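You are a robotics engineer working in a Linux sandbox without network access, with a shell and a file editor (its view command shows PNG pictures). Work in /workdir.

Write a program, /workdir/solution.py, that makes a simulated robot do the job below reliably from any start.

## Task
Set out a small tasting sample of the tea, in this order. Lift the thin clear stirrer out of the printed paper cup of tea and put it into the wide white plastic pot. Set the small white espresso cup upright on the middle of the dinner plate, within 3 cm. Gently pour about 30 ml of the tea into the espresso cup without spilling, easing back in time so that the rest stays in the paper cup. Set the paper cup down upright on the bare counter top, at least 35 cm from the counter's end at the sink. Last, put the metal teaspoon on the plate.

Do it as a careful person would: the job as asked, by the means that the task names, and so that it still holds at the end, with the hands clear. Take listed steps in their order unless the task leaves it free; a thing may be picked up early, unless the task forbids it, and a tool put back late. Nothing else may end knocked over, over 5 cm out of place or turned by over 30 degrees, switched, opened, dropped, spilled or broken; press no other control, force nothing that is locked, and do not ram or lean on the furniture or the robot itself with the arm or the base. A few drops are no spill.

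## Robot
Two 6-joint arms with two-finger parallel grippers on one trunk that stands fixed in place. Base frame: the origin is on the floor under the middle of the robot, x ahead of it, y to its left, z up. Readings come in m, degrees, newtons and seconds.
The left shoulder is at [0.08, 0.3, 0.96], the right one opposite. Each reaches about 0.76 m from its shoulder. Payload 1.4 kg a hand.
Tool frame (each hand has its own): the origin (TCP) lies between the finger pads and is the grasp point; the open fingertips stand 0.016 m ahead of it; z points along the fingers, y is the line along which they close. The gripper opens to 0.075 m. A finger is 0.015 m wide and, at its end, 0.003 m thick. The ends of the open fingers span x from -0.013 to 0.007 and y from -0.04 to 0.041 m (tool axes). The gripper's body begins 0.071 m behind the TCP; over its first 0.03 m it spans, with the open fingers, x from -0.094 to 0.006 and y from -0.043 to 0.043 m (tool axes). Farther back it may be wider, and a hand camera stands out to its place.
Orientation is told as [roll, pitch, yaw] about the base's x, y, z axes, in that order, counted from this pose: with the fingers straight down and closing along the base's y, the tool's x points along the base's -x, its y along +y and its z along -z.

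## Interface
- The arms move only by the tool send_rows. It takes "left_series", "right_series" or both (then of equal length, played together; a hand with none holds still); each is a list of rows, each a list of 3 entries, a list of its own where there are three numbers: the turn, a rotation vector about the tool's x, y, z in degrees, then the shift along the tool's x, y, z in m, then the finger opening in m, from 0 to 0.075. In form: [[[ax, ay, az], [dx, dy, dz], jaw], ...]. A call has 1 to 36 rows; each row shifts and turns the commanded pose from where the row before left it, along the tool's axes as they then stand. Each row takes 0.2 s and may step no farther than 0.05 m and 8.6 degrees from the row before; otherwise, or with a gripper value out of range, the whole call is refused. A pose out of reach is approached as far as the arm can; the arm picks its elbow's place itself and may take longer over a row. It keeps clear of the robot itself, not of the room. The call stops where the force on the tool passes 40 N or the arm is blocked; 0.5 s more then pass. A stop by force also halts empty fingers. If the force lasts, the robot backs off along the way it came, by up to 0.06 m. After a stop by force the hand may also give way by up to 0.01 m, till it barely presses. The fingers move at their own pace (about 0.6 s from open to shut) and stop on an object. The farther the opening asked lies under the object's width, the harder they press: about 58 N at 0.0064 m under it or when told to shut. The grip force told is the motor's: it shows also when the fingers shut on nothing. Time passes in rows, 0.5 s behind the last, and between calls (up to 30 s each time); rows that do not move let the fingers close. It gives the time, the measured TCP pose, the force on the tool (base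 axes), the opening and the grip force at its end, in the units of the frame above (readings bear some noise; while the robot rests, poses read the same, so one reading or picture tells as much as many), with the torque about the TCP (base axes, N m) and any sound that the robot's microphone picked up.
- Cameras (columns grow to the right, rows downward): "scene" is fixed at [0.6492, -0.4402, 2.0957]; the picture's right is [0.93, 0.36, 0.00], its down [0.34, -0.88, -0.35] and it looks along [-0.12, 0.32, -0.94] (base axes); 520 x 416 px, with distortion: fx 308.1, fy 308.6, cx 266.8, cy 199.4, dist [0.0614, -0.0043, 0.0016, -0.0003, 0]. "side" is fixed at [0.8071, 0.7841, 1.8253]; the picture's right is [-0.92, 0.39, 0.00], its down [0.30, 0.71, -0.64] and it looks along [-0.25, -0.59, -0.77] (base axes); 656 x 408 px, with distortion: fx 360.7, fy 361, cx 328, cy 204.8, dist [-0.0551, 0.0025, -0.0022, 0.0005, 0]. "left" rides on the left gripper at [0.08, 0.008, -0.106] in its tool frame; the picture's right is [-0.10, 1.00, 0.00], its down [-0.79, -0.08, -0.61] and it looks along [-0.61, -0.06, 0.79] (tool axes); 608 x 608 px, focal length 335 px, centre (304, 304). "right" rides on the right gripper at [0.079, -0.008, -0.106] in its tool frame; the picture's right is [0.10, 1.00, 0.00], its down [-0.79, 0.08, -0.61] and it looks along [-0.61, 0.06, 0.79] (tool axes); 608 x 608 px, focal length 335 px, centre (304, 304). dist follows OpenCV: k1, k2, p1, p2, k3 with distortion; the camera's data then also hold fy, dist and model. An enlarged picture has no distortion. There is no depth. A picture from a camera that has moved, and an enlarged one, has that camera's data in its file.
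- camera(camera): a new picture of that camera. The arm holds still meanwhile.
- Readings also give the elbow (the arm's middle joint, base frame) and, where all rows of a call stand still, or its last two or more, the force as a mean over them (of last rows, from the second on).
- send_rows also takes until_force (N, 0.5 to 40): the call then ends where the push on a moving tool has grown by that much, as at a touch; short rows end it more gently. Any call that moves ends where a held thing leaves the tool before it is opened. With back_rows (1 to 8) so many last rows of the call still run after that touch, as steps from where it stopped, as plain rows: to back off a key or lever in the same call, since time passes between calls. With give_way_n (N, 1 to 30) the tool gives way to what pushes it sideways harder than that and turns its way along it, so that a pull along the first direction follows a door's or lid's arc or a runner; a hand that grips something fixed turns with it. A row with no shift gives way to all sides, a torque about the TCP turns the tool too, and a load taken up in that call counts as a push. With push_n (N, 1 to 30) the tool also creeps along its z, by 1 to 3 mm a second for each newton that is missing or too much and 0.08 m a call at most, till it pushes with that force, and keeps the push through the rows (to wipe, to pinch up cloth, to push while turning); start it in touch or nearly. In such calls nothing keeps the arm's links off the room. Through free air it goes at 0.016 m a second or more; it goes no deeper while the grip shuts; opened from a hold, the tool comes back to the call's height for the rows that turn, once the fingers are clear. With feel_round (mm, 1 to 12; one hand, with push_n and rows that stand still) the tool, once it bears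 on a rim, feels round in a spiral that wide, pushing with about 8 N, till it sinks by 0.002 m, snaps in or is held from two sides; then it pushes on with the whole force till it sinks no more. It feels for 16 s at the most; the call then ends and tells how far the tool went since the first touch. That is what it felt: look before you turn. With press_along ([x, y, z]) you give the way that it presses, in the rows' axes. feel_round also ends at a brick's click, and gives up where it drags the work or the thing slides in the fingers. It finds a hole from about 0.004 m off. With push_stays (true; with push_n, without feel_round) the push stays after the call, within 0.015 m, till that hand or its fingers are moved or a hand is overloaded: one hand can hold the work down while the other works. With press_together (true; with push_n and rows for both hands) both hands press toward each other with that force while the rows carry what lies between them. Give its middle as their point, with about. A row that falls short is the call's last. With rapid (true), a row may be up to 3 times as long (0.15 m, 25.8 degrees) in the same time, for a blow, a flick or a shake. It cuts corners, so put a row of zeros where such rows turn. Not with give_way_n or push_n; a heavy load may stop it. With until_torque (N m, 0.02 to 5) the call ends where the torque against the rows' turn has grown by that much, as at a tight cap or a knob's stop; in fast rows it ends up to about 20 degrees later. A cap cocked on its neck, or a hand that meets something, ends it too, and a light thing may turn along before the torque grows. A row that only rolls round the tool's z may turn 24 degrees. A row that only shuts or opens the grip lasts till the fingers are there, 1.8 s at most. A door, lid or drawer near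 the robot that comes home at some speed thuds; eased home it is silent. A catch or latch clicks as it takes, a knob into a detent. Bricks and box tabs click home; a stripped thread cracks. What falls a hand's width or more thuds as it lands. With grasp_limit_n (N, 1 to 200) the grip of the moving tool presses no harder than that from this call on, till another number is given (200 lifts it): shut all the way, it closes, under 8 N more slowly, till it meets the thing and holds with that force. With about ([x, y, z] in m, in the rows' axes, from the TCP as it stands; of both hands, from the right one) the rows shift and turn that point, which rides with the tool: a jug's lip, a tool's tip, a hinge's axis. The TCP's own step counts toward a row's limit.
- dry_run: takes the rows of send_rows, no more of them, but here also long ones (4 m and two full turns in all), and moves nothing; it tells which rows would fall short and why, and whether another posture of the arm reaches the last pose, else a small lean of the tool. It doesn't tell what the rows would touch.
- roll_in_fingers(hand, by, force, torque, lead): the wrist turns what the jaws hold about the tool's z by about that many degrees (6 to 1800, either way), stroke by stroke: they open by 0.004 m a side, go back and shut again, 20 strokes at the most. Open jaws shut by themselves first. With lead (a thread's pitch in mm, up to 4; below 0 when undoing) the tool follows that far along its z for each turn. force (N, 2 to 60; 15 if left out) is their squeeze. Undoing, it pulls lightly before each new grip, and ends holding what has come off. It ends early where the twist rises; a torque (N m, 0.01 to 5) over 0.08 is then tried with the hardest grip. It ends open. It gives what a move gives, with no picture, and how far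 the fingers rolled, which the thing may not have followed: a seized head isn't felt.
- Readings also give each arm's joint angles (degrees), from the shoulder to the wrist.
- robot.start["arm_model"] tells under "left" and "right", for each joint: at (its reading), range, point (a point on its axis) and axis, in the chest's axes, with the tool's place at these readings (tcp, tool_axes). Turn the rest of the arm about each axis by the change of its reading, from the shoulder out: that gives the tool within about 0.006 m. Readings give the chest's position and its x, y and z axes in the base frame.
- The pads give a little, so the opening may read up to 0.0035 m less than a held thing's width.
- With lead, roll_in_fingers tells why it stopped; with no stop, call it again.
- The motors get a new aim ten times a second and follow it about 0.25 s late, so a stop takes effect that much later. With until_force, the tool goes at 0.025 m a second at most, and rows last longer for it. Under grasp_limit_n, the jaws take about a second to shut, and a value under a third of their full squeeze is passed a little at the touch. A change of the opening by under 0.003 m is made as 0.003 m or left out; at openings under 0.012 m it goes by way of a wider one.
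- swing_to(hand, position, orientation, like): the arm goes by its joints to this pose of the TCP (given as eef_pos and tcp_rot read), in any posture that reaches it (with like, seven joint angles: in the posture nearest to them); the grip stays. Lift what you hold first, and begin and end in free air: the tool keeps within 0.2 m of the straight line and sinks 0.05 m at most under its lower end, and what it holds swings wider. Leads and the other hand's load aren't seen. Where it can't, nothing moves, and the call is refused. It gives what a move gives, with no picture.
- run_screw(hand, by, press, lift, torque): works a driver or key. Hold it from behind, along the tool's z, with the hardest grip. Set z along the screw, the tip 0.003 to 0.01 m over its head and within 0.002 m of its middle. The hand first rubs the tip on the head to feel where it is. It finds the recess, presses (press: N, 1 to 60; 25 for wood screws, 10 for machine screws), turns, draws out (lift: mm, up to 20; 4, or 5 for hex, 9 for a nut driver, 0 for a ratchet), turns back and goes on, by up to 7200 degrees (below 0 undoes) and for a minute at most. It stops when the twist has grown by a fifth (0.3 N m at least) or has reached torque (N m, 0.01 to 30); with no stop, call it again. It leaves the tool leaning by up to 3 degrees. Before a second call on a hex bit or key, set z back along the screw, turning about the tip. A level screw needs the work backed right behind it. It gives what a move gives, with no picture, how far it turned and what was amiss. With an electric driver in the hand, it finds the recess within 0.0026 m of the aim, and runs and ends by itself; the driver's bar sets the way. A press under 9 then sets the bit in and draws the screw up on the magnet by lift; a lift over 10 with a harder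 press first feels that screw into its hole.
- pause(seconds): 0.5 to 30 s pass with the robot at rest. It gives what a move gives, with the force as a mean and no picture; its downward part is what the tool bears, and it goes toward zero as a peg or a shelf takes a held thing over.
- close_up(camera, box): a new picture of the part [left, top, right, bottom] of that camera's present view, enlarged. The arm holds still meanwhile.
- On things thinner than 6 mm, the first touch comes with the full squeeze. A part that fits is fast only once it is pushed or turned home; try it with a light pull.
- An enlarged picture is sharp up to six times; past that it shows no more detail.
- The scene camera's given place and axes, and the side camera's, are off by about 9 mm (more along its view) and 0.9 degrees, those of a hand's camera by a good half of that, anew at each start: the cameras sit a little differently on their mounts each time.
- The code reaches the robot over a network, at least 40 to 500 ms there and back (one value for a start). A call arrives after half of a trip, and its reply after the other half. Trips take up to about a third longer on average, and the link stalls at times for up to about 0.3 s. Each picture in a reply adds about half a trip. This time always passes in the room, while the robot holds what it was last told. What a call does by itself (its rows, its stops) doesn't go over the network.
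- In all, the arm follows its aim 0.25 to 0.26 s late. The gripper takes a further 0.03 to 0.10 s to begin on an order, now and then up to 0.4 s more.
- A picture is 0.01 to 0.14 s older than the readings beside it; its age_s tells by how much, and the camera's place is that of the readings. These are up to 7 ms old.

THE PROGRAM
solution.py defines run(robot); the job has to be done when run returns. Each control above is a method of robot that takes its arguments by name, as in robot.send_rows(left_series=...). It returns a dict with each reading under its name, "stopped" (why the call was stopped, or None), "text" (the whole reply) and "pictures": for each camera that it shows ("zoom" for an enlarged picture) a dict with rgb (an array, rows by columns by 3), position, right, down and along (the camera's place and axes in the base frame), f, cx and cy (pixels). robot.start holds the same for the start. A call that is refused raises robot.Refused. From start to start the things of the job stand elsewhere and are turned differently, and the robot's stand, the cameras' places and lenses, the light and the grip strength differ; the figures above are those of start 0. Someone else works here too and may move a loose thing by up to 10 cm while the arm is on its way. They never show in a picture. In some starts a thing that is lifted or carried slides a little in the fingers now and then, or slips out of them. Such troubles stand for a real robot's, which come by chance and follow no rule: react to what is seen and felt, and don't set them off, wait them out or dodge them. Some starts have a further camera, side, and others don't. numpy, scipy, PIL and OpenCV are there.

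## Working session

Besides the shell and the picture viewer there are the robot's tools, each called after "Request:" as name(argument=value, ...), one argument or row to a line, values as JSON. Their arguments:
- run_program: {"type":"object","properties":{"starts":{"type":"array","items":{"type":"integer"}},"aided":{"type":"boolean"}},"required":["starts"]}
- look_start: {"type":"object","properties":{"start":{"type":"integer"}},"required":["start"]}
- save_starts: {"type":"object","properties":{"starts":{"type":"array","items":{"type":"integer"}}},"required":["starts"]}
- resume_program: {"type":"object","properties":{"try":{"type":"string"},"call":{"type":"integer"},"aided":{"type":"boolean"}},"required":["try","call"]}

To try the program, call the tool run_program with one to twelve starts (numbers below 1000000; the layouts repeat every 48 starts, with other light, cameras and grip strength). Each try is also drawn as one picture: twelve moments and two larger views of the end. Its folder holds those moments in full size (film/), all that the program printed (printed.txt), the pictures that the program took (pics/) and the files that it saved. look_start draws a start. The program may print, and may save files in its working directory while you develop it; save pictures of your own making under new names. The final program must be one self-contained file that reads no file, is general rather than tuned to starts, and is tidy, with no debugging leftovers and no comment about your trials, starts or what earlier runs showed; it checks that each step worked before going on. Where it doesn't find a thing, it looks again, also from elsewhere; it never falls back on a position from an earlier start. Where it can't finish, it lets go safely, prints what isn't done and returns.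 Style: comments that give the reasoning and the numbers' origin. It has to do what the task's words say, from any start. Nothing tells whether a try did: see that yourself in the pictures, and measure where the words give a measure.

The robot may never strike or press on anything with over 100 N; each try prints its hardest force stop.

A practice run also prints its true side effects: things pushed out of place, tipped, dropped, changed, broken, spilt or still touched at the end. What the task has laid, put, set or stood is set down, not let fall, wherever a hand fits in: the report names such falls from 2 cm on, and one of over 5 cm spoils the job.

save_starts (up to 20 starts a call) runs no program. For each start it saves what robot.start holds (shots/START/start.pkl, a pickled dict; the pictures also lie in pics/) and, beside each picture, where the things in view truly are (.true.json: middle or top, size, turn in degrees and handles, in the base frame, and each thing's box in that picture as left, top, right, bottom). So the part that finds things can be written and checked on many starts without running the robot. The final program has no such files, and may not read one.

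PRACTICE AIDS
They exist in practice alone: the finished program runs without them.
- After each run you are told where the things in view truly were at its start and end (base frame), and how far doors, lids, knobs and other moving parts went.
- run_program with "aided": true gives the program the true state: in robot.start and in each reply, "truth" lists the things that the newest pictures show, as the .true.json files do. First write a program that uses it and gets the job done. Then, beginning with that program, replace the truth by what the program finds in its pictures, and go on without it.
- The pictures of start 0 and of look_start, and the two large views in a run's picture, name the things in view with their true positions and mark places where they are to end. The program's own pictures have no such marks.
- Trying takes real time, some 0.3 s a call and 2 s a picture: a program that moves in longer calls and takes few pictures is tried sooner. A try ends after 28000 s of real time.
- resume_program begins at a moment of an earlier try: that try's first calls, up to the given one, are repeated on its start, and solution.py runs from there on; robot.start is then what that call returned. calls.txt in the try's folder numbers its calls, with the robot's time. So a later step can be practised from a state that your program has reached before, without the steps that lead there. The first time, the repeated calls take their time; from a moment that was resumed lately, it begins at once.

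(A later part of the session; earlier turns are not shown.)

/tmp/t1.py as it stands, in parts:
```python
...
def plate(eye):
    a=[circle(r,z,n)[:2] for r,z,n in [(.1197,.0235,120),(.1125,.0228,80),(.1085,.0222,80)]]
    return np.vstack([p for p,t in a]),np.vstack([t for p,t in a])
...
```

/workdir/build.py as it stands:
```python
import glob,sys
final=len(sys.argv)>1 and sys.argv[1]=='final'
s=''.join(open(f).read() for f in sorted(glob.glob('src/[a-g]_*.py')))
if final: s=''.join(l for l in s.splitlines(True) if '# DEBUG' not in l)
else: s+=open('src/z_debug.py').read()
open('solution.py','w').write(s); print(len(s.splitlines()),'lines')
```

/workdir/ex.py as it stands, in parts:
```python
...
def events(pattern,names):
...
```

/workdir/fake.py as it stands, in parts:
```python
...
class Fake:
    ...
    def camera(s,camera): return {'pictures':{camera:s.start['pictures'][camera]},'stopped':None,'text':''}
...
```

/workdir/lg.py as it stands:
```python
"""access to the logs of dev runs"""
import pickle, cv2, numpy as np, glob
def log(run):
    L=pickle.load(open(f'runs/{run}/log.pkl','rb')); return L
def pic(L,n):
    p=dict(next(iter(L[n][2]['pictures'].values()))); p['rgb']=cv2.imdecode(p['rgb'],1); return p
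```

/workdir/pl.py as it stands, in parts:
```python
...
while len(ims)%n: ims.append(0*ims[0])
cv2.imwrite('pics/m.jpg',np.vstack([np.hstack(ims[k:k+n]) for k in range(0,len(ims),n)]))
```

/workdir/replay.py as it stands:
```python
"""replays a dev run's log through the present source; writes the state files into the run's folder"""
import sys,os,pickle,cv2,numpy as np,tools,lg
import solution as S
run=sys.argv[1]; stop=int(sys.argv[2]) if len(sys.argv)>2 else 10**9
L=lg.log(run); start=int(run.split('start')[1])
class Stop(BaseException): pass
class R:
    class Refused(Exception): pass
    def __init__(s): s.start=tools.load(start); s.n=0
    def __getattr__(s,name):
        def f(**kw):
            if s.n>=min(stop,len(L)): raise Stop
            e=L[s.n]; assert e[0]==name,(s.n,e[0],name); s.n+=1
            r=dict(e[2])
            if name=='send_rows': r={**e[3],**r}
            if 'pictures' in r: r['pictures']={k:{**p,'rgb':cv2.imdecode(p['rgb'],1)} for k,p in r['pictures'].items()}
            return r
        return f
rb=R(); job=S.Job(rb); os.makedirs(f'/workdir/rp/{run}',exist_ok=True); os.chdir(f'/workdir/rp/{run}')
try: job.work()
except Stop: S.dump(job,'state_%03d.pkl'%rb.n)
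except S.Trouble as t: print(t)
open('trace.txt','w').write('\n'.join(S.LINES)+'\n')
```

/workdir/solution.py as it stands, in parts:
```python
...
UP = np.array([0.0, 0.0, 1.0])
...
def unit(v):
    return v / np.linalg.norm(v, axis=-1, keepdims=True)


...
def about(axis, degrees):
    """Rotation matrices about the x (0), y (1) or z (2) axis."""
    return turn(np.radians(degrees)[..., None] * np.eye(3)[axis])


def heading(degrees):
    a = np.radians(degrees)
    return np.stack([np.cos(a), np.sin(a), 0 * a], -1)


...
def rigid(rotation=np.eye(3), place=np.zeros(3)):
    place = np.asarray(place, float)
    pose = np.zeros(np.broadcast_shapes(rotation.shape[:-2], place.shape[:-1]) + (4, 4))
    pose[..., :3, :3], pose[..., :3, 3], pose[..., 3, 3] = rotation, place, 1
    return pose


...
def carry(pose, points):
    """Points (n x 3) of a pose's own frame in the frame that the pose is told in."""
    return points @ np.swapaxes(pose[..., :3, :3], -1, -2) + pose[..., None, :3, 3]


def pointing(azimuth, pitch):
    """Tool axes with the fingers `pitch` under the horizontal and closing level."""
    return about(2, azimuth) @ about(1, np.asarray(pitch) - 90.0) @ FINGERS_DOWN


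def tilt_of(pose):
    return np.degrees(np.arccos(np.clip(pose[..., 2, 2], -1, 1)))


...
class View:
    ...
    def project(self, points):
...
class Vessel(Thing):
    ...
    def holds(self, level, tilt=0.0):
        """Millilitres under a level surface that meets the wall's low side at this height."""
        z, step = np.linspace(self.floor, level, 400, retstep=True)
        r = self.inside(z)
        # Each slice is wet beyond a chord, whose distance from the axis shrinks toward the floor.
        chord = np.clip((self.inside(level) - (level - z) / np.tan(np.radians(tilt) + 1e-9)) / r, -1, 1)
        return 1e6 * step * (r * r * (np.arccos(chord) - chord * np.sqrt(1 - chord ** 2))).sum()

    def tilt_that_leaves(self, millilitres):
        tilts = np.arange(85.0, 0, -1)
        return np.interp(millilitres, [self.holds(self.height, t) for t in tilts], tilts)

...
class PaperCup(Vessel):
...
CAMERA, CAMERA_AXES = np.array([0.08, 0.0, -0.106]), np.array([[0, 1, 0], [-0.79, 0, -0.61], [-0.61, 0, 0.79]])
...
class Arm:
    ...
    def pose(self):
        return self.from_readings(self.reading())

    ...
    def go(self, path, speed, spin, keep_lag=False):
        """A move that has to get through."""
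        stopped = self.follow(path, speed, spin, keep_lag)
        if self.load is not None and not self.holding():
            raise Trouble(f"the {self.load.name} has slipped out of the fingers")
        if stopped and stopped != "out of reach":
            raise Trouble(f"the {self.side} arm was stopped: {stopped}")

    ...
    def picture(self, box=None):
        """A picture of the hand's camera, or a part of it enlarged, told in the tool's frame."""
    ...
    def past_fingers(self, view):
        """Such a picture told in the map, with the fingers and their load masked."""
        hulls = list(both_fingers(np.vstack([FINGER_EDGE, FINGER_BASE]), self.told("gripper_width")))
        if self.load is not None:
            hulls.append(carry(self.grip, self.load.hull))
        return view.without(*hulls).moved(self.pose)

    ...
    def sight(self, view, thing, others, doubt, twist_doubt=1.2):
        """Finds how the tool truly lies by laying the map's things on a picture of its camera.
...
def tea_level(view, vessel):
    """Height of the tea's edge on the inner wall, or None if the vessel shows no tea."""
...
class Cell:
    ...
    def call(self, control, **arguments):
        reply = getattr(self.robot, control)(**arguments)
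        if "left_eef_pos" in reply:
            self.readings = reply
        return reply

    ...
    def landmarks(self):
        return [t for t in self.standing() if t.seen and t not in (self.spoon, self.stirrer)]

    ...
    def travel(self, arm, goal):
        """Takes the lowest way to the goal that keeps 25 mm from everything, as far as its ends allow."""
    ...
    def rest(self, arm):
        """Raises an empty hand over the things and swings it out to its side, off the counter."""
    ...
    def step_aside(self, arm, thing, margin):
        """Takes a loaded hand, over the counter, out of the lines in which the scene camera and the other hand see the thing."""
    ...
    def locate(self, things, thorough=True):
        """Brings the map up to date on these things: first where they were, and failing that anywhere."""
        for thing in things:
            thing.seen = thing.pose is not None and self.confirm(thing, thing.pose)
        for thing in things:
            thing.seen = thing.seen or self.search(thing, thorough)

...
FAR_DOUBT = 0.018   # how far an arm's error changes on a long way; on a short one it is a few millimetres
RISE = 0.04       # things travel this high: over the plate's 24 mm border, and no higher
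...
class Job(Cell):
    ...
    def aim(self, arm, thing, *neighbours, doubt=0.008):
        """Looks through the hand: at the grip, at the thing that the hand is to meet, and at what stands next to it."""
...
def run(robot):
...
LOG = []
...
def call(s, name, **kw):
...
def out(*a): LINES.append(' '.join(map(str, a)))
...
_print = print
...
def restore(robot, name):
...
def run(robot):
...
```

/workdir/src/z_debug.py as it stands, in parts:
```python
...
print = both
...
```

```bash
cd /workdir && cat > src/p5.py <<'EOF'
def probe(robot):
    job = restore(robot, STATE); R, Lf = job.arms; cup, esp = job.cup, job.espresso
    def pouring(tilt, toward, lip):
        tilt = np.asarray(tilt, float)
        taper = np.degrees(np.arctan2(*(cup.profile[1] - cup.profile[0])))
        drop = (esp.radius + PAST) / np.tan(np.radians(np.maximum(tilt, 45) + taper))
        low, waiting = esp.height + CLEAR + drop, np.clip(1 - tilt / 45, 0, 1)
        height, past = low + waiting * (RISE + cup.height - job.plate.floor - low), PAST - 0.067 * waiting
        axes = about(2, toward) @ about(1, tilt) @ about(2, -lip)
        spout = esp.place + height[..., None] * UP + past[..., None] * heading(toward)
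        return rigid(axes, spout - (axes @ (cup.radius * heading(lip) + cup.height * UP)[..., None])[..., 0])
    def tools(*t): return pouring(t, *WAY) @ np.linalg.inv(R.grip)
    def tilt_now(): return tilt_of(R.pose @ R.grip)
    def tip(to, spin, keep=False): R.go(np.concatenate([R.pose[None], tools(*np.linspace(tilt_now(), to, 6)[1:])]), 0.08, spin, keep)
    job.travel(R, tools(0)[0]); job.aim(R, job.plate, doubt=FAR_DOUBT)
    eye = esp.place + 0.27 * heading(WAY[0] + 52) + 0.10 * UP; axes = pointing(WAY[0] + 232, 32)
    job.in_the_way = lambda arm: []
    job.travel(Lf, rigid(axes, eye - axes @ CAMERA))
    v = Lf.picture(); Lf.sight(v, job.plate, job.landmarks(), 0.05, 3.0); v = Lf.past_fingers(v)
    box = v.box(v.project(esp.place + 0.055 * UP - 0.01 * heading(WAY[0])), 4)
    def film(n):
        for k in range(n):
            job.call('close_up', camera='left', box=box)
            lip = carry(R.pose @ R.grip, (cup.radius * heading(WAY[1]) + cup.height * UP)[None])[0] - esp.place
            a, h = lip @ heading(WAY[0]), lip[2] - esp.height
            out(' film', len(LOG) - 1, 'tilt %.1f' % tilt_now(), 'lip along %.4f side %.4f high %.4f clear %.4f' % (a, lip @ heading(WAY[0] + 90), h, h - (a + esp.radius) / np.tan(np.radians(tilt_now() + 7.3))))
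    onset = cup.tilt_that_leaves(job.tea)
    tip(onset - 7, 14); job.aim(R, job.plate)
    SCRIPT(job, R, tip, film, onset, tools)
    tip(onset - 10, 10); film(1); tip(0, 18); job.step_aside(R, job.plate, 0.03); job.rest(Lf)
    job.locate([job.plate, esp]); out('level', esp.holds(tea_level(esp.view, esp) or 0.003))
_run = probe
EOF
cat > mk5.py <<'EOF'
import sys,subprocess
subprocess.run(['python','build.py'],stdout=subprocess.DEVNULL)
open('solution.py','a').write(open('src/p5.py').read()+'\n'+sys.argv[1]+'\n')
EOF
python mk5.py "STATE='/workdir/rp/011_start7/state_091.pkl'; WAY=(82.5,55.); PAST,CLEAR=.013,.02
def SCRIPT(job,R,tip,film,onset,tools): film(1); tip(61.63,5); film(12)"
```

```text
(no output)
```

Request:
resume_program(
  try="011_start7",
  call=91,
)

```text
start 7: the program ran to its end; ended at 159 s after 28 calls; force stops 0; side effects: paper cup is still touched; picture: runs/012_start7/film.png
truly, at the start (base frame, m): drink stirrer middle [0.559, -0.405, 0.907], turned -92.0 degrees; deli pot middle [0.637, -0.561, 0.881], turned 175.0 degrees; espresso cup middle [0.429, -0.218, 0.878], turned -169.0 degrees; dinner plate middle [0.637, -0.156, 0.862], turned 0.0 degrees; paper cup middle [0.55, -0.398, 0.894], turned -90.0 degrees; teaspoon middle [0.368, -0.428, 0.857], turned 7.0 degrees; ham pack middle [0.43, 0.25, 0.855], turned -90.0 degrees; mince portion middle [0.66, 0.37, 0.889], turned 56.0 degrees; cooled counter defrost button middle [0.322, -0.441, 0.678], slid to -0.0 (shut 0.0, open 0.004); cooled counter standby button middle [0.322, -0.441, 0.663], slid to -0.0 (shut 0.0, open 0.004); mince portion middle [0.66, 0.47, 0.889], turned 67.0 degrees; prep board middle [0.71, 0.47, 0.859], turned -88.0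 degrees; mince portion middle [0.66, 0.57, 0.889], turned -174.0 degrees; mince portion middle [0.76, 0.47, 0.889], turned -101.0 degrees; deep steel pan middle [0.592, -0.818, 0.94], turned -1.0 degrees
truly, at the end (base frame, m): drink stirrer middle [0.65, -0.555, 0.891], turned -41.0 degrees; deli pot middle [0.637, -0.562, 0.881], turned 175.0 degrees; espresso cup middle [0.627, -0.159, 0.883], turned -169.0 degrees; dinner plate middle [0.637, -0.156, 0.862], turned -1.0 degrees; paper cup middle [0.625, -0.339, 0.921], turned -65.0 degrees; teaspoon middle [0.368, -0.428, 0.857], turned 7.0 degrees; tea box middle [0.882, -0.424, 0.883], turned -96.0 degrees; water bottle middle [0.985, -0.549, 0.958], turned -115.0 degrees; bottle cap middle [0.985, -0.549, 1.063], turned -115.0 degrees
truly, parts that move: cooled counter defrost button slides from 0 (shut) to 4 (open) mm: -0 at the start, -0 to -0 on the way, -0 at the end; cooled counter standby button slides from 0 (shut) to 4 (open) mm: -0 at the start, -0 to -0 on the way, -0 at the end; burger press ram slides from 0 (shut) to 97 (open) mm: -0 at the start, -0 to -0 on the way, -0 at the end; burger press lever turns from 0 (shut) to 92 (open) degrees: -0 at the start, -0 to -0 on the way, -0 at the end
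```

```bash
cd /workdir && cat > f5.py <<'EOF'
import re,cv2,sys,glob,numpy as np
from lg import *
run=sys.argv[1]; L=log(run); ims=[]
for l in open(f'runs/{run}/trace.txt'):
    if l.startswith((' film','level','Trace')) or 'sight' in l: print(l.rstrip())
    m=re.match(r' film (\d+) tilt (\S+)',l)
    if m:
        im=pic(L,int(m[1]))['rgb'][::-1,::-1,::-1].copy(); im=cv2.resize(im,(390,390),interpolation=cv2.INTER_AREA)
        cv2.putText(im,f'{m[1]} {m[2]}',(3,14),0,.5,(0,0,255)); ims.append(im)
n=int(sys.argv[2]) if len(sys.argv)>2 else 7
ims=ims[:n]
k=[k for k,e in enumerate(L) if e[0]=='close_up' and e[1]['camera']=='scene'][0]
ims.append(cv2.resize(pic(L,k)['rgb'][:,52:468,::-1],(390,390)))
while len(ims)%4: ims.append(0*ims[0])
cv2.imwrite('pics/m.jpg',np.vstack([np.hstack(ims[k:k+4]) for k in range(0,len(ims),4)]))
EOF
python f5.py 012_start7 11
```

```text
  1 sight dinner plate 0.84 offset [ 16.2 -18.6 -10.8] twist [-0.8  2.9 -1.3]
  3 sight dinner plate 0.57 offset [ 4.5 -9.5  1.8] twist [-2.7  0.8 -3.1]
  5 sight dinner plate 0.9 offset [ 13.1 -18.5  -8.3] twist [-1.1  3.5 -1.8]
 film 6 tilt 50.5 lip along 0.0094 side 0.0047 high 0.0474 clear 0.0220
 film 8 tilt 56.7 lip along 0.0122 side 0.0003 high 0.0393 clear 0.0183
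 film 9 tilt 56.7 lip along 0.0122 side 0.0003 high 0.0393 clear 0.0183
 film 10 tilt 56.7 lip along 0.0122 side 0.0003 high 0.0393 clear 0.0183
 film 11 tilt 56.7 lip along 0.0122 side 0.0003 high 0.0393 clear 0.0183
 film 12 tilt 56.7 lip along 0.0122 side 0.0003 high 0.0393 clear 0.0183
 film 13 tilt 56.7 lip along 0.0122 side 0.0003 high 0.0393 clear 0.0183
 film 14 tilt 56.7 lip along 0.0122 side 0.0003 high 0.0393 clear 0.0183
 film 15 tilt 56.7 lip along 0.0122 side 0.0003 high 0.0393 clear 0.0183
 film 16 tilt 56.7 lip along 0.0122 side 0.0003 high 0.0393 clear 0.0183
 film 17 tilt 56.7 lip along 0.0122 side 0.0003 high 0.0393 clear 0.0183
 film 18 tilt 56.7 lip along 0.0122 side 0.0003 high 0.0393 clear 0.0183
 film 19 tilt 56.7 lip along 0.0122 side 0.0003 high 0.0393 clear 0.0183
 film 21 tilt 44.2 lip along 0.0132 side 0.0019 high 0.0390 clear 0.0041
level 0.0
```

View /workdir/pics/m.jpg

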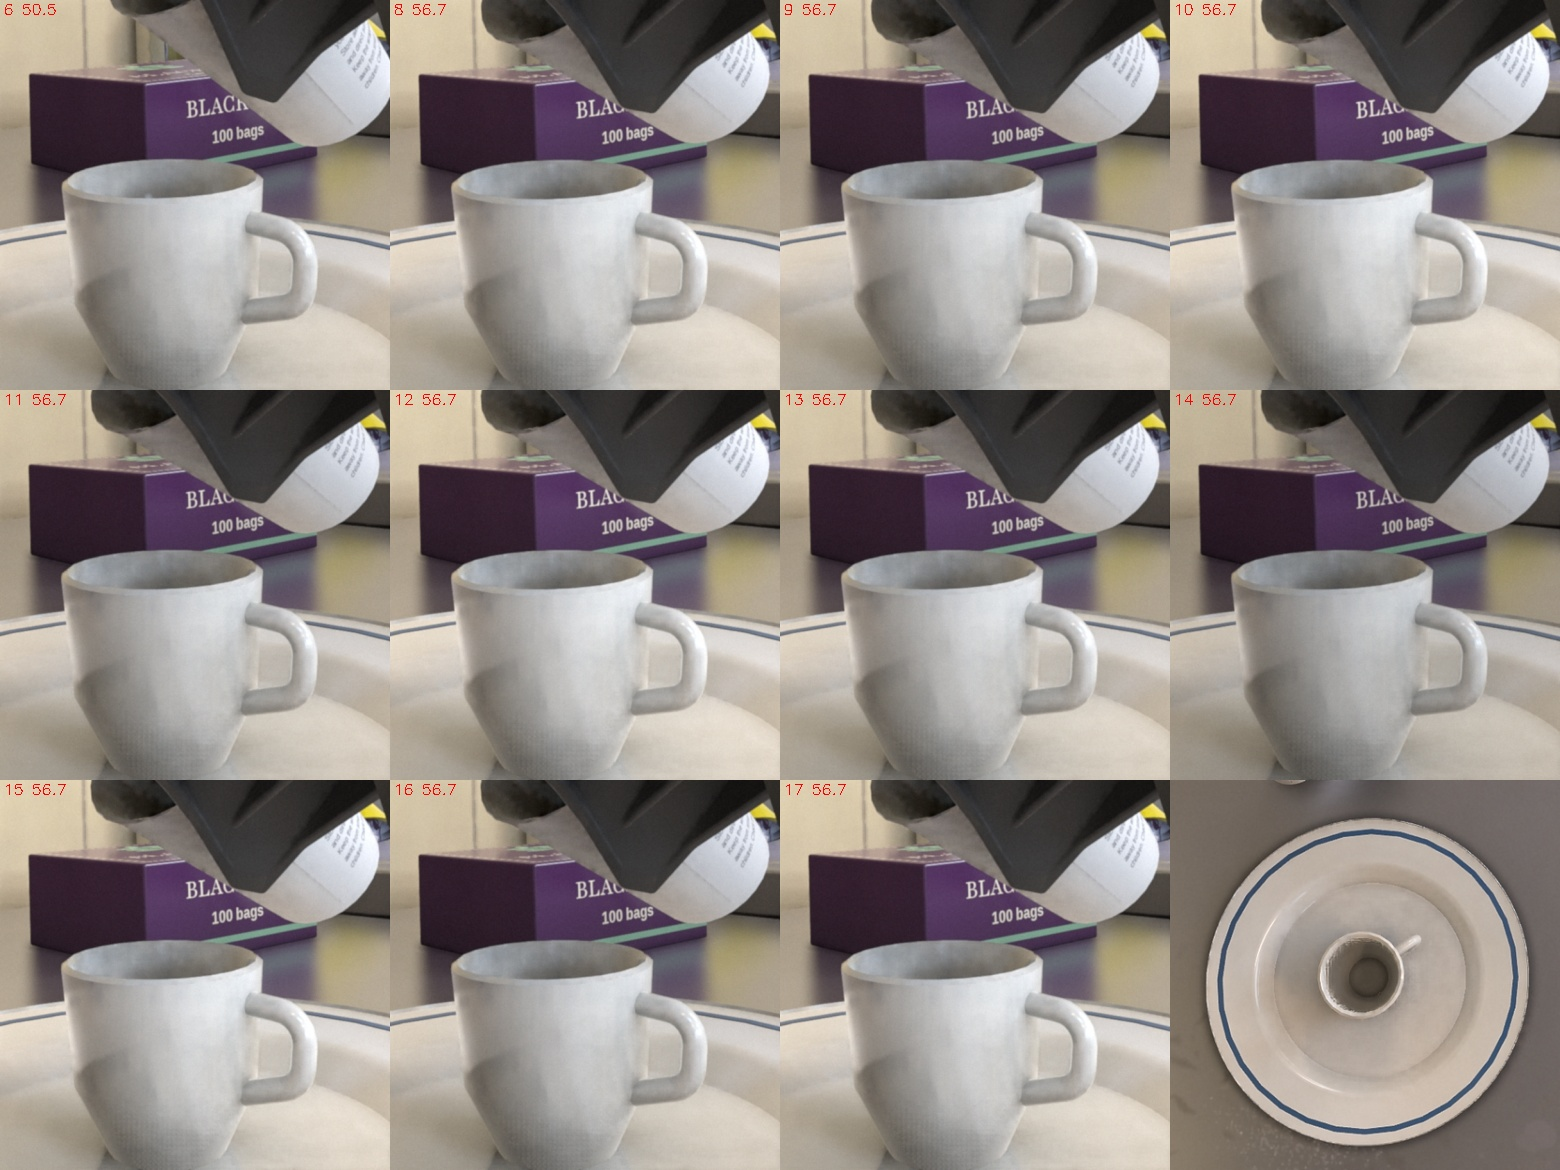

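```bash
cd /workdir && grep "^[0-9]* t=" runs/012_start7/trace.txt | cut -c1-420
```

```text
0 t=122.2 r 11 [ 0.6298 -0.2677  0.943 ] [3.6, -63.1, 22.0] F [-2.1, 0.0, 1.3] w 0.0581 14.2 
2 t=131.9 l 25 [ 0.5508 -0.0711  0.9677] [0.1, -57.7, -45.3] F [-9.7, 6.6, -2.7] w 0.075 0.1 
4 t=137.4 r 21 [ 0.6379 -0.2132  0.963 ] [-43.1, -23.0, 58.2] F [-8.9, -3.7, -2.8] w 0.0581 14.3 
7 t=141.4 r 14 [ 0.6398 -0.2098  0.9628] [-46.3, -17.5, 59.6] F [-6.6, -4.1, -2.2] w 0.0581 13.8 
20 t=145.2 r 7 [ 0.6383 -0.2103  0.9517] [-39.6, -28.4, 57.0] F [6.5, 2.4, 0.8] w 0.0581 13.5 
22 t=149.0 r 15 [ 0.6312 -0.2635  0.9308] [10.5, -64.6, 15.9] F [6.0, 1.1, 0.3] w 0.058 14.2 
23 t=151.3 r 8 [ 0.6298 -0.362   0.933 ] [18.9, -65.2, -1.9] F [0.4, 0.9, 1.6] w 0.058 13.3 
24 t=152.5 l 3 [ 0.5358 -0.0598  0.9895] [-0.1, -57.1, -45.2] F [0.8, -0.3, -2.2] w 0.075 0.1 
25 t=158.1 l 25 [0.1753 0.6103 1.0762] [-1.4, -25.4, 66.1] F [-0.4, -3.7, -4.7] w 0.075 0.0 
```

```bash
cd /workdir && python -c "
from lg import *
L=log('012_start7')
for n in (4,7): print(L[n][2]['text'][:900]); print('---')
print([l for l in L[25][2]['text'].split('\n') if not l.startswith(('left_','right_'))])
import glob,collections,re
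C=collections.Counter()
for r in glob.glob('runs/011*'):
    for e in log(r[5:]):
        if e[0]=='send_rows':
            for l in e[2]['text'].split('\n'):
                if not l.startswith(('left_','right_','chest','time')): C[re.sub(r'[\d.]+','#',l)]+=1
for k,v in C.items(): print(v,k)
"
```

```text
time_s: 137.4
left_eef_pos: [0.5379, -0.0562, 0.9733]
left_tcp_rot: [0.2, -57.7, -45.5]
left_contact_force: [-4.2, 3.7, -0.9]
left_ft_torque: [0.02, 0.05, 0.02]
left_gripper_width: 0.075
left_gripper_force: 0.1
left_joint angles: [34.6, 34.4, 0.0, 78.2, 10.2, 81.0, -5.8]
left_elbow: [0.199, 0.2041, 1.178]
right_eef_pos: [0.6217, -0.1946, 0.9738]
right_tcp_rot: [-43.1, -23.0, 58.2]
right_contact_force: [-8.9, -3.7, -2.8]
right_ft_torque: [0.14, -0.05, 0.03]
right_gripper_width: 0.0581
right_gripper_force: 14.3
right_joint angles: [19.0, 38.7, 0.0, 67.4, 29.8, 110.4, -38.4]
right_elbow: [0.2352, -0.24, 1.1661]
right joints allow a turn about the tool's z of: [160.0, -20.0]
chest position: [0.0001, -0.0002, 0.96]
chest axes: [[1.0, 0.0, 0.0], [0.0, 1.0, 0.0], [0.0, 0.0, 1.0]]
---
time_s: 141.4
left_eef_pos: [0.538, -0.0563, 0.9735]
left_tcp_rot: [0.2, -57.8, -45.5]
left_contact_force: [-4.3, 4.2, -0.5]
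left_ft_torque: [0.02, 0.04, 0.03]
left_gripper_width: 0.075
left_gripper_force: 0.1
left_joint angles: [34.6, 34.4, 0.0, 78.1, 10.2, 81.0, -5.8]
left_elbow: [0.199, 0.2041, 1.178]
right_eef_pos: [0.6267, -0.1913, 0.9711]
right_tcp_rot: [-46.3, -17.5, 59.6]
right_contact_force: [-6.6, -4.1, -2.2]
right_ft_torque: [0.11, -0.06, 0.0]
right_gripper_width: 0.0581
right_gripper_force: 13.8
right_joint angles: [20.6, 41.8, 0.0, 64.0, 31.1, 115.6, -41.6]
right_elbow: [0.2429, -0.2311, 1.1569]
right joints allow a turn about the tool's z of: [160.0, 0.0]
chest position: [0.0001, -0.0002, 0.96]
chest axes: [[1.0, 0.0, 0.0], [0.0, 1.0, 0.0], [0.0, 0.0, 1.0]]
---
['time_s: 158.1', "left joints allow a turn about the tool's z of: [110.0, -130.0]", 'chest position: [0.0001, -0.0002, 0.96]', 'chest axes: [[1.0, 0.0, 0.0], [0.0, 1.0, 0.0], [0.0, 0.0, 1.0]]']
263 right joints allow a turn about the tool's z of: [#, -#]
104 left joints allow a turn about the tool's z of: [#, -#]
64 stops so far: #, the hardest at # N
4 stopped in row # (left hand): the force on the tool passed its limit at # N (the readings are from after the stop); the commanded pose is now the measured one
5 left hand out of reach, approached as far as the arm can: row # (row #: the arm is stretched; short by # m and # degrees)
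```

```bash
cd /workdir && sed -i 's/0.27 \* heading(WAY\[0\] + 52) + 0.10 \* UP/0.35 * heading(WAY[0] + 45) + 0.10 * UP/; s/pointing(WAY\[0\] + 232, 32)/pointing(WAY[0] + 225, 32)/; s/heading(WAY\[0\])), 4)/heading(WAY[0])), 5)/' src/p5.py && python mk5.py "STATE='/workdir/rp/011_start7/state_091.pkl'; WAY=(82.5,55.); PAST,CLEAR=.013,.02
def SCRIPT(job,R,tip,film,onset,tools): film(1); tip(61.63,5); film(10)"
```

```text
(no output)
```

Request:
resume_program(
  try="011_start7",
  call=91,
)

```text
start 7: the program ran to its end; ended at 158 s after 26 calls; force stops 0; side effects: paper cup is still touched; picture: runs/013_start7/film.png
truly, at the start (base frame, m): drink stirrer middle [0.559, -0.405, 0.907], turned -92.0 degrees; deli pot middle [0.637, -0.561, 0.881], turned 175.0 degrees; espresso cup middle [0.429, -0.218, 0.878], turned -169.0 degrees; dinner plate middle [0.637, -0.156, 0.862], turned 0.0 degrees; paper cup middle [0.55, -0.398, 0.894], turned -90.0 degrees; teaspoon middle [0.368, -0.428, 0.857], turned 7.0 degrees; ham pack middle [0.43, 0.25, 0.855], turned -90.0 degrees; mince portion middle [0.66, 0.37, 0.889], turned 56.0 degrees; cooled counter defrost button middle [0.322, -0.441, 0.678], slid to -0.0 (shut 0.0, open 0.004); cooled counter standby button middle [0.322, -0.441, 0.663], slid to -0.0 (shut 0.0, open 0.004); mince portion middle [0.66, 0.47, 0.889], turned 67.0 degrees; prep board middle [0.71, 0.47, 0.859], turned -88.0 degrees; mince portion middle [0.66, 0.57, 0.889], turned -174.0 degrees; mince portion middle [0.76, 0.47, 0.889], turned -101.0 degrees; deep steel pan middle [0.592, -0.818, 0.94], turned -1.0 degrees
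truly, at the end (base frame, m): drink stirrer middle [0.65, -0.555, 0.891], turned -41.0 degrees; deli pot middle [0.637, -0.562, 0.881], turned 175.0 degrees; espresso cup middle [0.627, -0.159, 0.883], turned -169.0 degrees; dinner plate middle [0.637, -0.156, 0.862], turned -1.0 degrees; paper cup middle [0.622, -0.341, 0.929], turned -65.0 degrees; teaspoon middle [0.368, -0.428, 0.857], turned 7.0 degrees; tea box middle [0.882, -0.424, 0.883], turned -96.0 degrees; water bottle middle [0.985, -0.549, 0.958], turned -115.0 degrees; bottle cap middle [0.985, -0.549, 1.063], turned -115.0 degrees
truly, parts that move: cooled counter defrost button slides from 0 (shut) to 4 (open) mm: -0 at the start, -0 to -0 on the way, -0 at the end; cooled counter standby button slides from 0 (shut) to 4 (open) mm: -0 at the start, -0 to -0 on the way, -0 at the end; burger press ram slides from 0 (shut) to 97 (open) mm: -0 at the start, -0 to -0 on the way, -0 at the end; burger press lever turns from 0 (shut) to 92 (open) degrees: -0 at the start, -0 to -0 on the way, -0 at the end
```

```bash
cd /workdir && python f5.py 013_start7 11; tail -22 runs/013_start7/calls.txt | head -14 | paste -s
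```

```text
  1 sight dinner plate 0.91 offset [ 16.8 -18.9 -11.2] twist [-1.   2.7 -1.1]
  3 sight dinner plate 0.5 offset [-6.4 -2.9  0.2] twist [-3.9 -0.1 -2.2]
  5 sight dinner plate 0.9 offset [ 13.3 -19.   -8.6] twist [-1.3  3.5 -1.8]
 film 6 tilt 50.7 lip along 0.0097 side 0.0052 high 0.0478 clear 0.0225
 film 8 tilt 60.7 lip along 0.0118 side 0.0007 high 0.0363 clear 0.0191
 film 9 tilt 60.7 lip along 0.0118 side 0.0007 high 0.0363 clear 0.0191
 film 10 tilt 60.7 lip along 0.0118 side 0.0007 high 0.0363 clear 0.0191
 film 11 tilt 60.7 lip along 0.0118 side 0.0007 high 0.0363 clear 0.0191
 film 12 tilt 60.7 lip along 0.0118 side 0.0007 high 0.0363 clear 0.0191
 film 13 tilt 60.7 lip along 0.0118 side 0.0007 high 0.0363 clear 0.0191
 film 14 tilt 60.7 lip along 0.0118 side 0.0007 high 0.0363 clear 0.0191
 film 15 tilt 60.7 lip along 0.0118 side 0.0007 high 0.0363 clear 0.0191
 film 16 tilt 60.7 lip along 0.0118 side 0.0007 high 0.0363 clear 0.0191
 film 17 tilt 60.7 lip along 0.0118 side 0.0007 high 0.0363 clear 0.0191
 film 19 tilt 48.3 lip along 0.0143 side 0.0022 high 0.0368 clear 0.0060
level 14.330617431171877
96 136.9 s send_rows	97 137.0 s camera	98 137.3 s close_up	99 140.8 s send_rows	100 140.8 s close_up	101 141.0 s close_up	102 141.2 s close_up	103 141.3 s close_up	104 141.5 s close_up	105 141.6 s close_up	106 141.8 s close_up	107 141.9 s close_up	108 142.1 s close_up	109 142.2 s close_up
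```

View /workdir/pics/m.jpg

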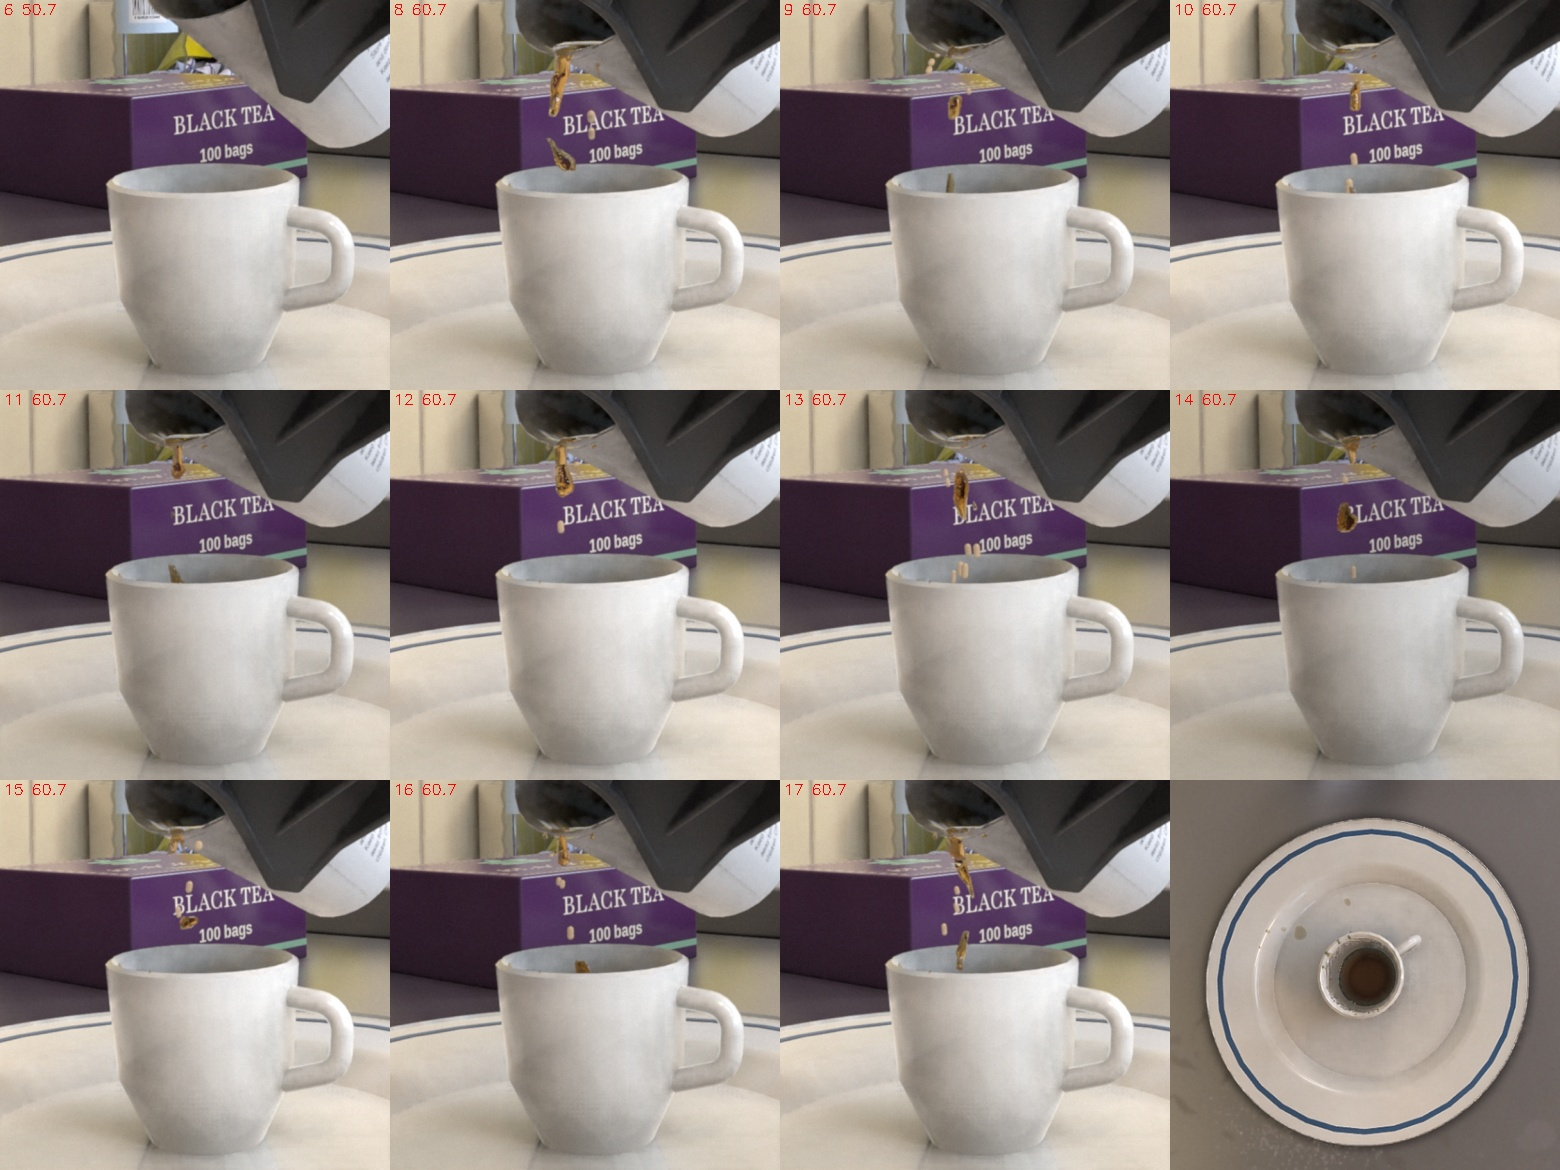

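```bash
cd /workdir && cat > t.py <<'EOF'
from ex import *
from solution import *
import solution as S
for run,n,name,share,pose,v in events('011_start[17]',['paper cup']):
    c=PaperCup(); c.pose=pose; l=tea_level(v,c); S._print(run,n,share,pose[:2,3].round(2),l and round(c.holds(l),1), 'off vertical %.0f'%np.degrees(np.arccos(unit(v.eye-pose[:3,3])[2])))
EOF
python t.py; python - <<'EOF'
import cv2
from lg import *
L=log('011_start7'); a=pic(L,100)['rgb'][:,:,::-1]; b=pic(L,101)['rgb'][:,:,::-1]
import numpy as np
cv2.imwrite('/workdir/pics/m.jpg',cv2.resize(np.hstack([a,b]),None,fx=1.5,fy=1.5,interpolation=cv2.INTER_CUBIC))
EOF
```

```text
011_start1 12 0.31 [ 0.44 -0.3 ] None off vertical 19
011_start1 13 0.78 [ 0.53 -0.5 ] 71.4 off vertical 27
011_start1 46 0.81 [ 0.53 -0.5 ] 69.6 off vertical 27
011_start1 75 0.81 [ 0.53 -0.5 ] 69.2 off vertical 27
011_start1 135 0.78 [ 0.56 -0.07] 41.6 off vertical 14
011_start1 165 0.8 [ 0.57 -0.07] 40.4 off vertical 14
011_start7 12 0.81 [ 0.56 -0.42] 75.0 off vertical 17
011_start7 46 0.8 [ 0.56 -0.41] 71.8 off vertical 17
011_start7 73 0.8 [ 0.56 -0.41] 71.8 off vertical 17
011_start7 132 0.87 [ 0.51 -0.02] 48.2 off vertical 2
011_start7 159 0.87 [ 0.51 -0.02] 47.0 off vertical 2
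011_start7 176 0.87 [ 0.51 -0.02] 46.6 off vertical 2
011_start7 186 0.87 [ 0.51 -0.02] 47.0 off vertical 2
011_start7 205 0.87 [ 0.51 -0.02] 47.8 off vertical 2
011_start7 215 0.87 [ 0.51 -0.02] 47.0 off vertical 2
```

View /workdir/pics/m.jpg

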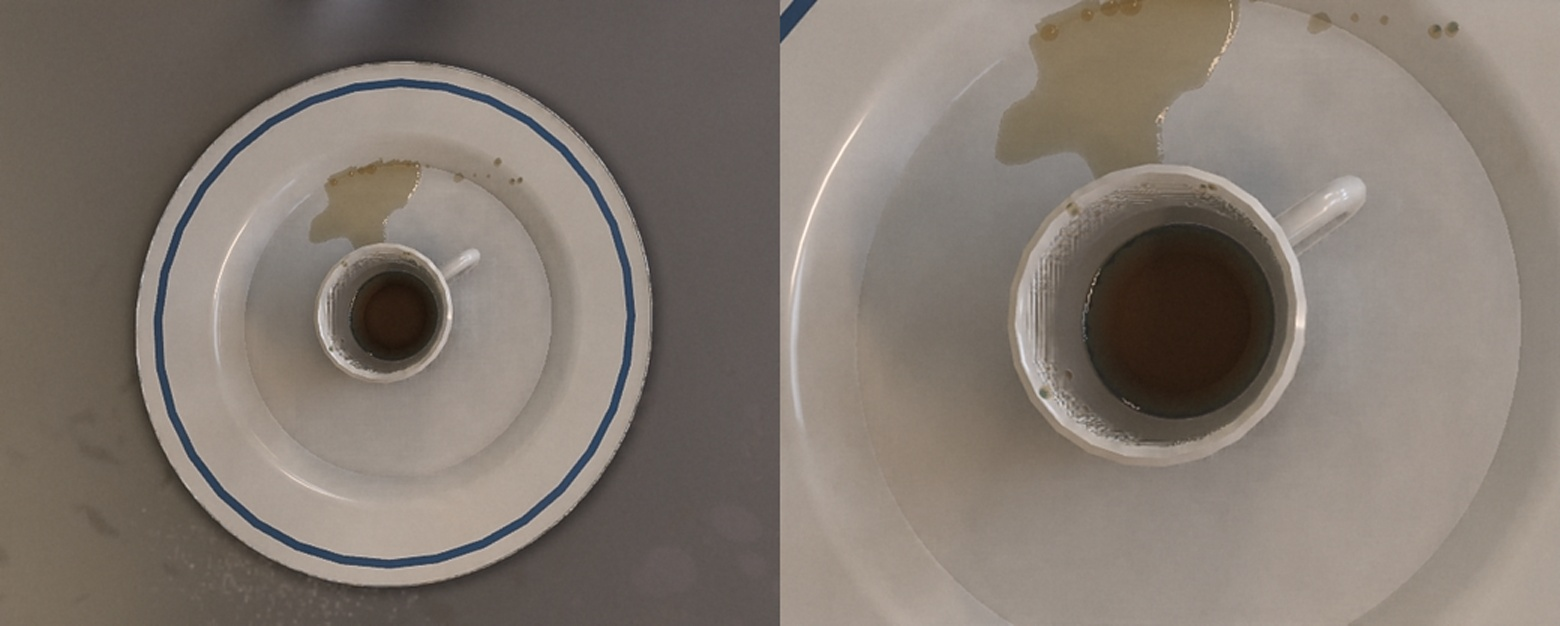

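```bash
cd /workdir && cp solution.py /tmp/keep.py && cat > solution.py <<'EOF'
import cv2, time
def run(robot):
    print(list(robot.start['pictures']) if 'pictures' in robot.start else None)
    for k in range(12):
        r = robot.camera(camera='right'); cv2.imwrite('r%02d.jpg' % k, r['pictures']['right']['rgb'][:, :, ::-1])
        time.sleep(0.18)
EOF
```

```text
(no output)
```

Request:
resume_program(
  try="011_start7",
  call=96,
)

```text
start 7: the program ran to its end; ended at 144 s after 12 calls; force stops 0; side effects: paper cup tipped; paper cup is still touched; picture: runs/014_start7/film.png
truly, at the start (base frame, m): drink stirrer middle [0.559, -0.405, 0.907], turned -92.0 degrees; deli pot middle [0.637, -0.561, 0.881], turned 175.0 degrees; espresso cup middle [0.429, -0.218, 0.878], turned -169.0 degrees; dinner plate middle [0.637, -0.156, 0.862], turned 0.0 degrees; paper cup middle [0.55, -0.398, 0.894], turned -90.0 degrees; teaspoon middle [0.368, -0.428, 0.857], turned 7.0 degrees; ham pack middle [0.43, 0.25, 0.855], turned -90.0 degrees; mince portion middle [0.66, 0.37, 0.889], turned 56.0 degrees; cooled counter defrost button middle [0.322, -0.441, 0.678], slid to -0.0 (shut 0.0, open 0.004); cooled counter standby button middle [0.322, -0.441, 0.663], slid to -0.0 (shut 0.0, open 0.004); mince portion middle [0.66, 0.47, 0.889], turned 67.0 degrees; prep board middle [0.71, 0.47, 0.859], turned -88.0 degrees; mince portion middle [0.66, 0.57, 0.889], turned -174.0 degrees; mince portion middle [0.76, 0.47, 0.889], turned -101.0 degrees; deep steel pan middle [0.592, -0.818, 0.94], turned -1.0 degrees
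truly, at the end (base frame, m): drink stirrer middle [0.65, -0.555, 0.891], turned -41.0 degrees; deli pot middle [0.637, -0.562, 0.881], turned 175.0 degrees; espresso cup middle [0.627, -0.159, 0.883], turned -169.0 degrees; dinner plate middle [0.637, -0.156, 0.862], turned -1.0 degrees; paper cup middle [0.635, -0.201, 0.956], turned -29.0 degrees; teaspoon middle [0.368, -0.428, 0.857], turned 7.0 degrees; tea box middle [0.882, -0.424, 0.883], turned -96.0 degrees; burger press ram middle [0.79, 0.11, 1.058], slid to -0.0 (shut 0.0, open 0.097); pepper shaker middle [1.03, -0.07, 0.929], turned -80.0 degrees; burger press lever middle [0.842, 0.07, 1.247], turned to -0.0 degrees (shut 0.0, open 92.0)
truly, parts that move: cooled counter defrost button slides from 0 (shut) to 4 (open) mm: -0 at the start, -0 to -0 on the way, -0 at the end; cooled counter standby button slides from 0 (shut) to 4 (open) mm: -0 at the start, -0 to -0 on the way, -0 at the end; burger press ram slides from 0 (shut) to 97 (open) mm: -0 at the start, -0 to -0 on the way, -0 at the end; burger press lever turns from 0 (shut) to 92 (open) degrees: -0 at the start, -0 to -0 on the way, -0 at the end
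[]
```

```bash
cd /workdir; tail -12 runs/014_start7/calls.txt | paste -s; python - <<'EOF'
import cv2,glob,numpy as np
ims=[cv2.imread(f)[20:420,160:560] for f in sorted(glob.glob('/workdir/runs/014_start7/r*.jpg'))]
cv2.imwrite('/workdir/pics/m.jpg',np.vstack([np.hstack(ims[k:k+4]) for k in range(0,12,4)]))
EOF
```

```text
97 139.8 s camera	98 140.2 s camera	99 140.5 s camera	100 140.8 s camera	101 141.2 s camera	102 141.5 s camera	103 141.8 s camera	104 142.2 s camera	105 142.5 s camera	106 142.8 s camera	107 143.2 s camera	108 143.5 s camera
```

View /workdir/pics/m.jpg

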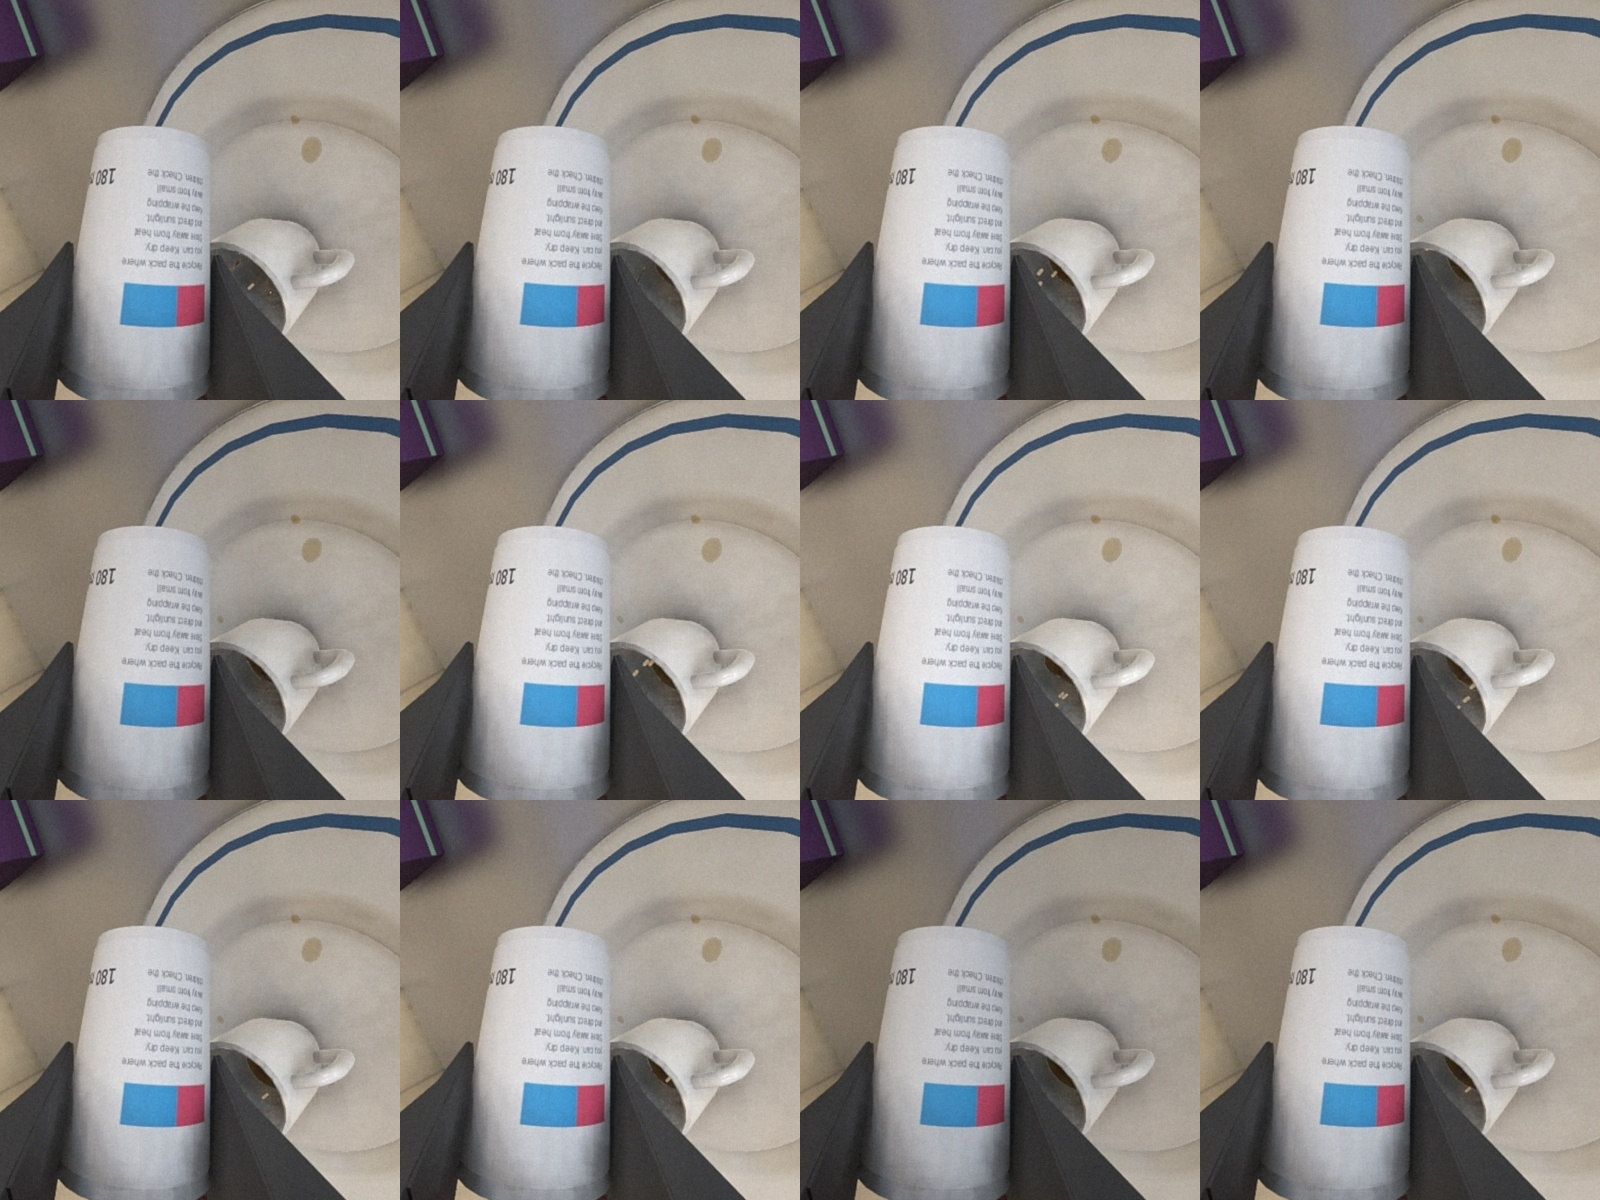

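```bash
cd /workdir && python build.py && python replay.py 011_start7 97 && python - <<'EOF'
s=open('/workdir/src/p5.py').read()
s=s.replace("    job.travel(R, tools(0)[0]); job.aim(R, job.plate, doubt=FAR_DOUBT)\n","    if not MID: job.travel(R, tools(0)[0]); job.aim(R, job.plate, doubt=FAR_DOUBT)\n")
s=s.replace("    tip(onset - 7, 14); job.aim(R, job.plate)\n","    if not MID: tip(onset - 7, 14); job.aim(R, job.plate)\n")
s=s.replace("    tip(onset - 10, 10); film(1); tip(0, 18); ","    ")
s=s.replace("heading(WAY[0])), 5)","heading(WAY[0])), ZOOM)").replace("- 0.01 * heading(WAY[0])","- 0.03 * heading(WAY[0])")
open('/workdir/src/p5.py','w').write(s)
EOF
python mk5.py "STATE='/workdir/rp/011_start7/state_097.pkl'; WAY=(82.5,55.); PAST,CLEAR=.013,.02; MID=True; ZOOM=4
def SCRIPT(job,R,tip,film,onset,tools):
    film(1); tip(54,10); film(1); tip(47,10); film(3); tip(38,18); film(2); tip(25,18); film(2); tip(0,18); film(2)"
```

```text
1801 lines
```

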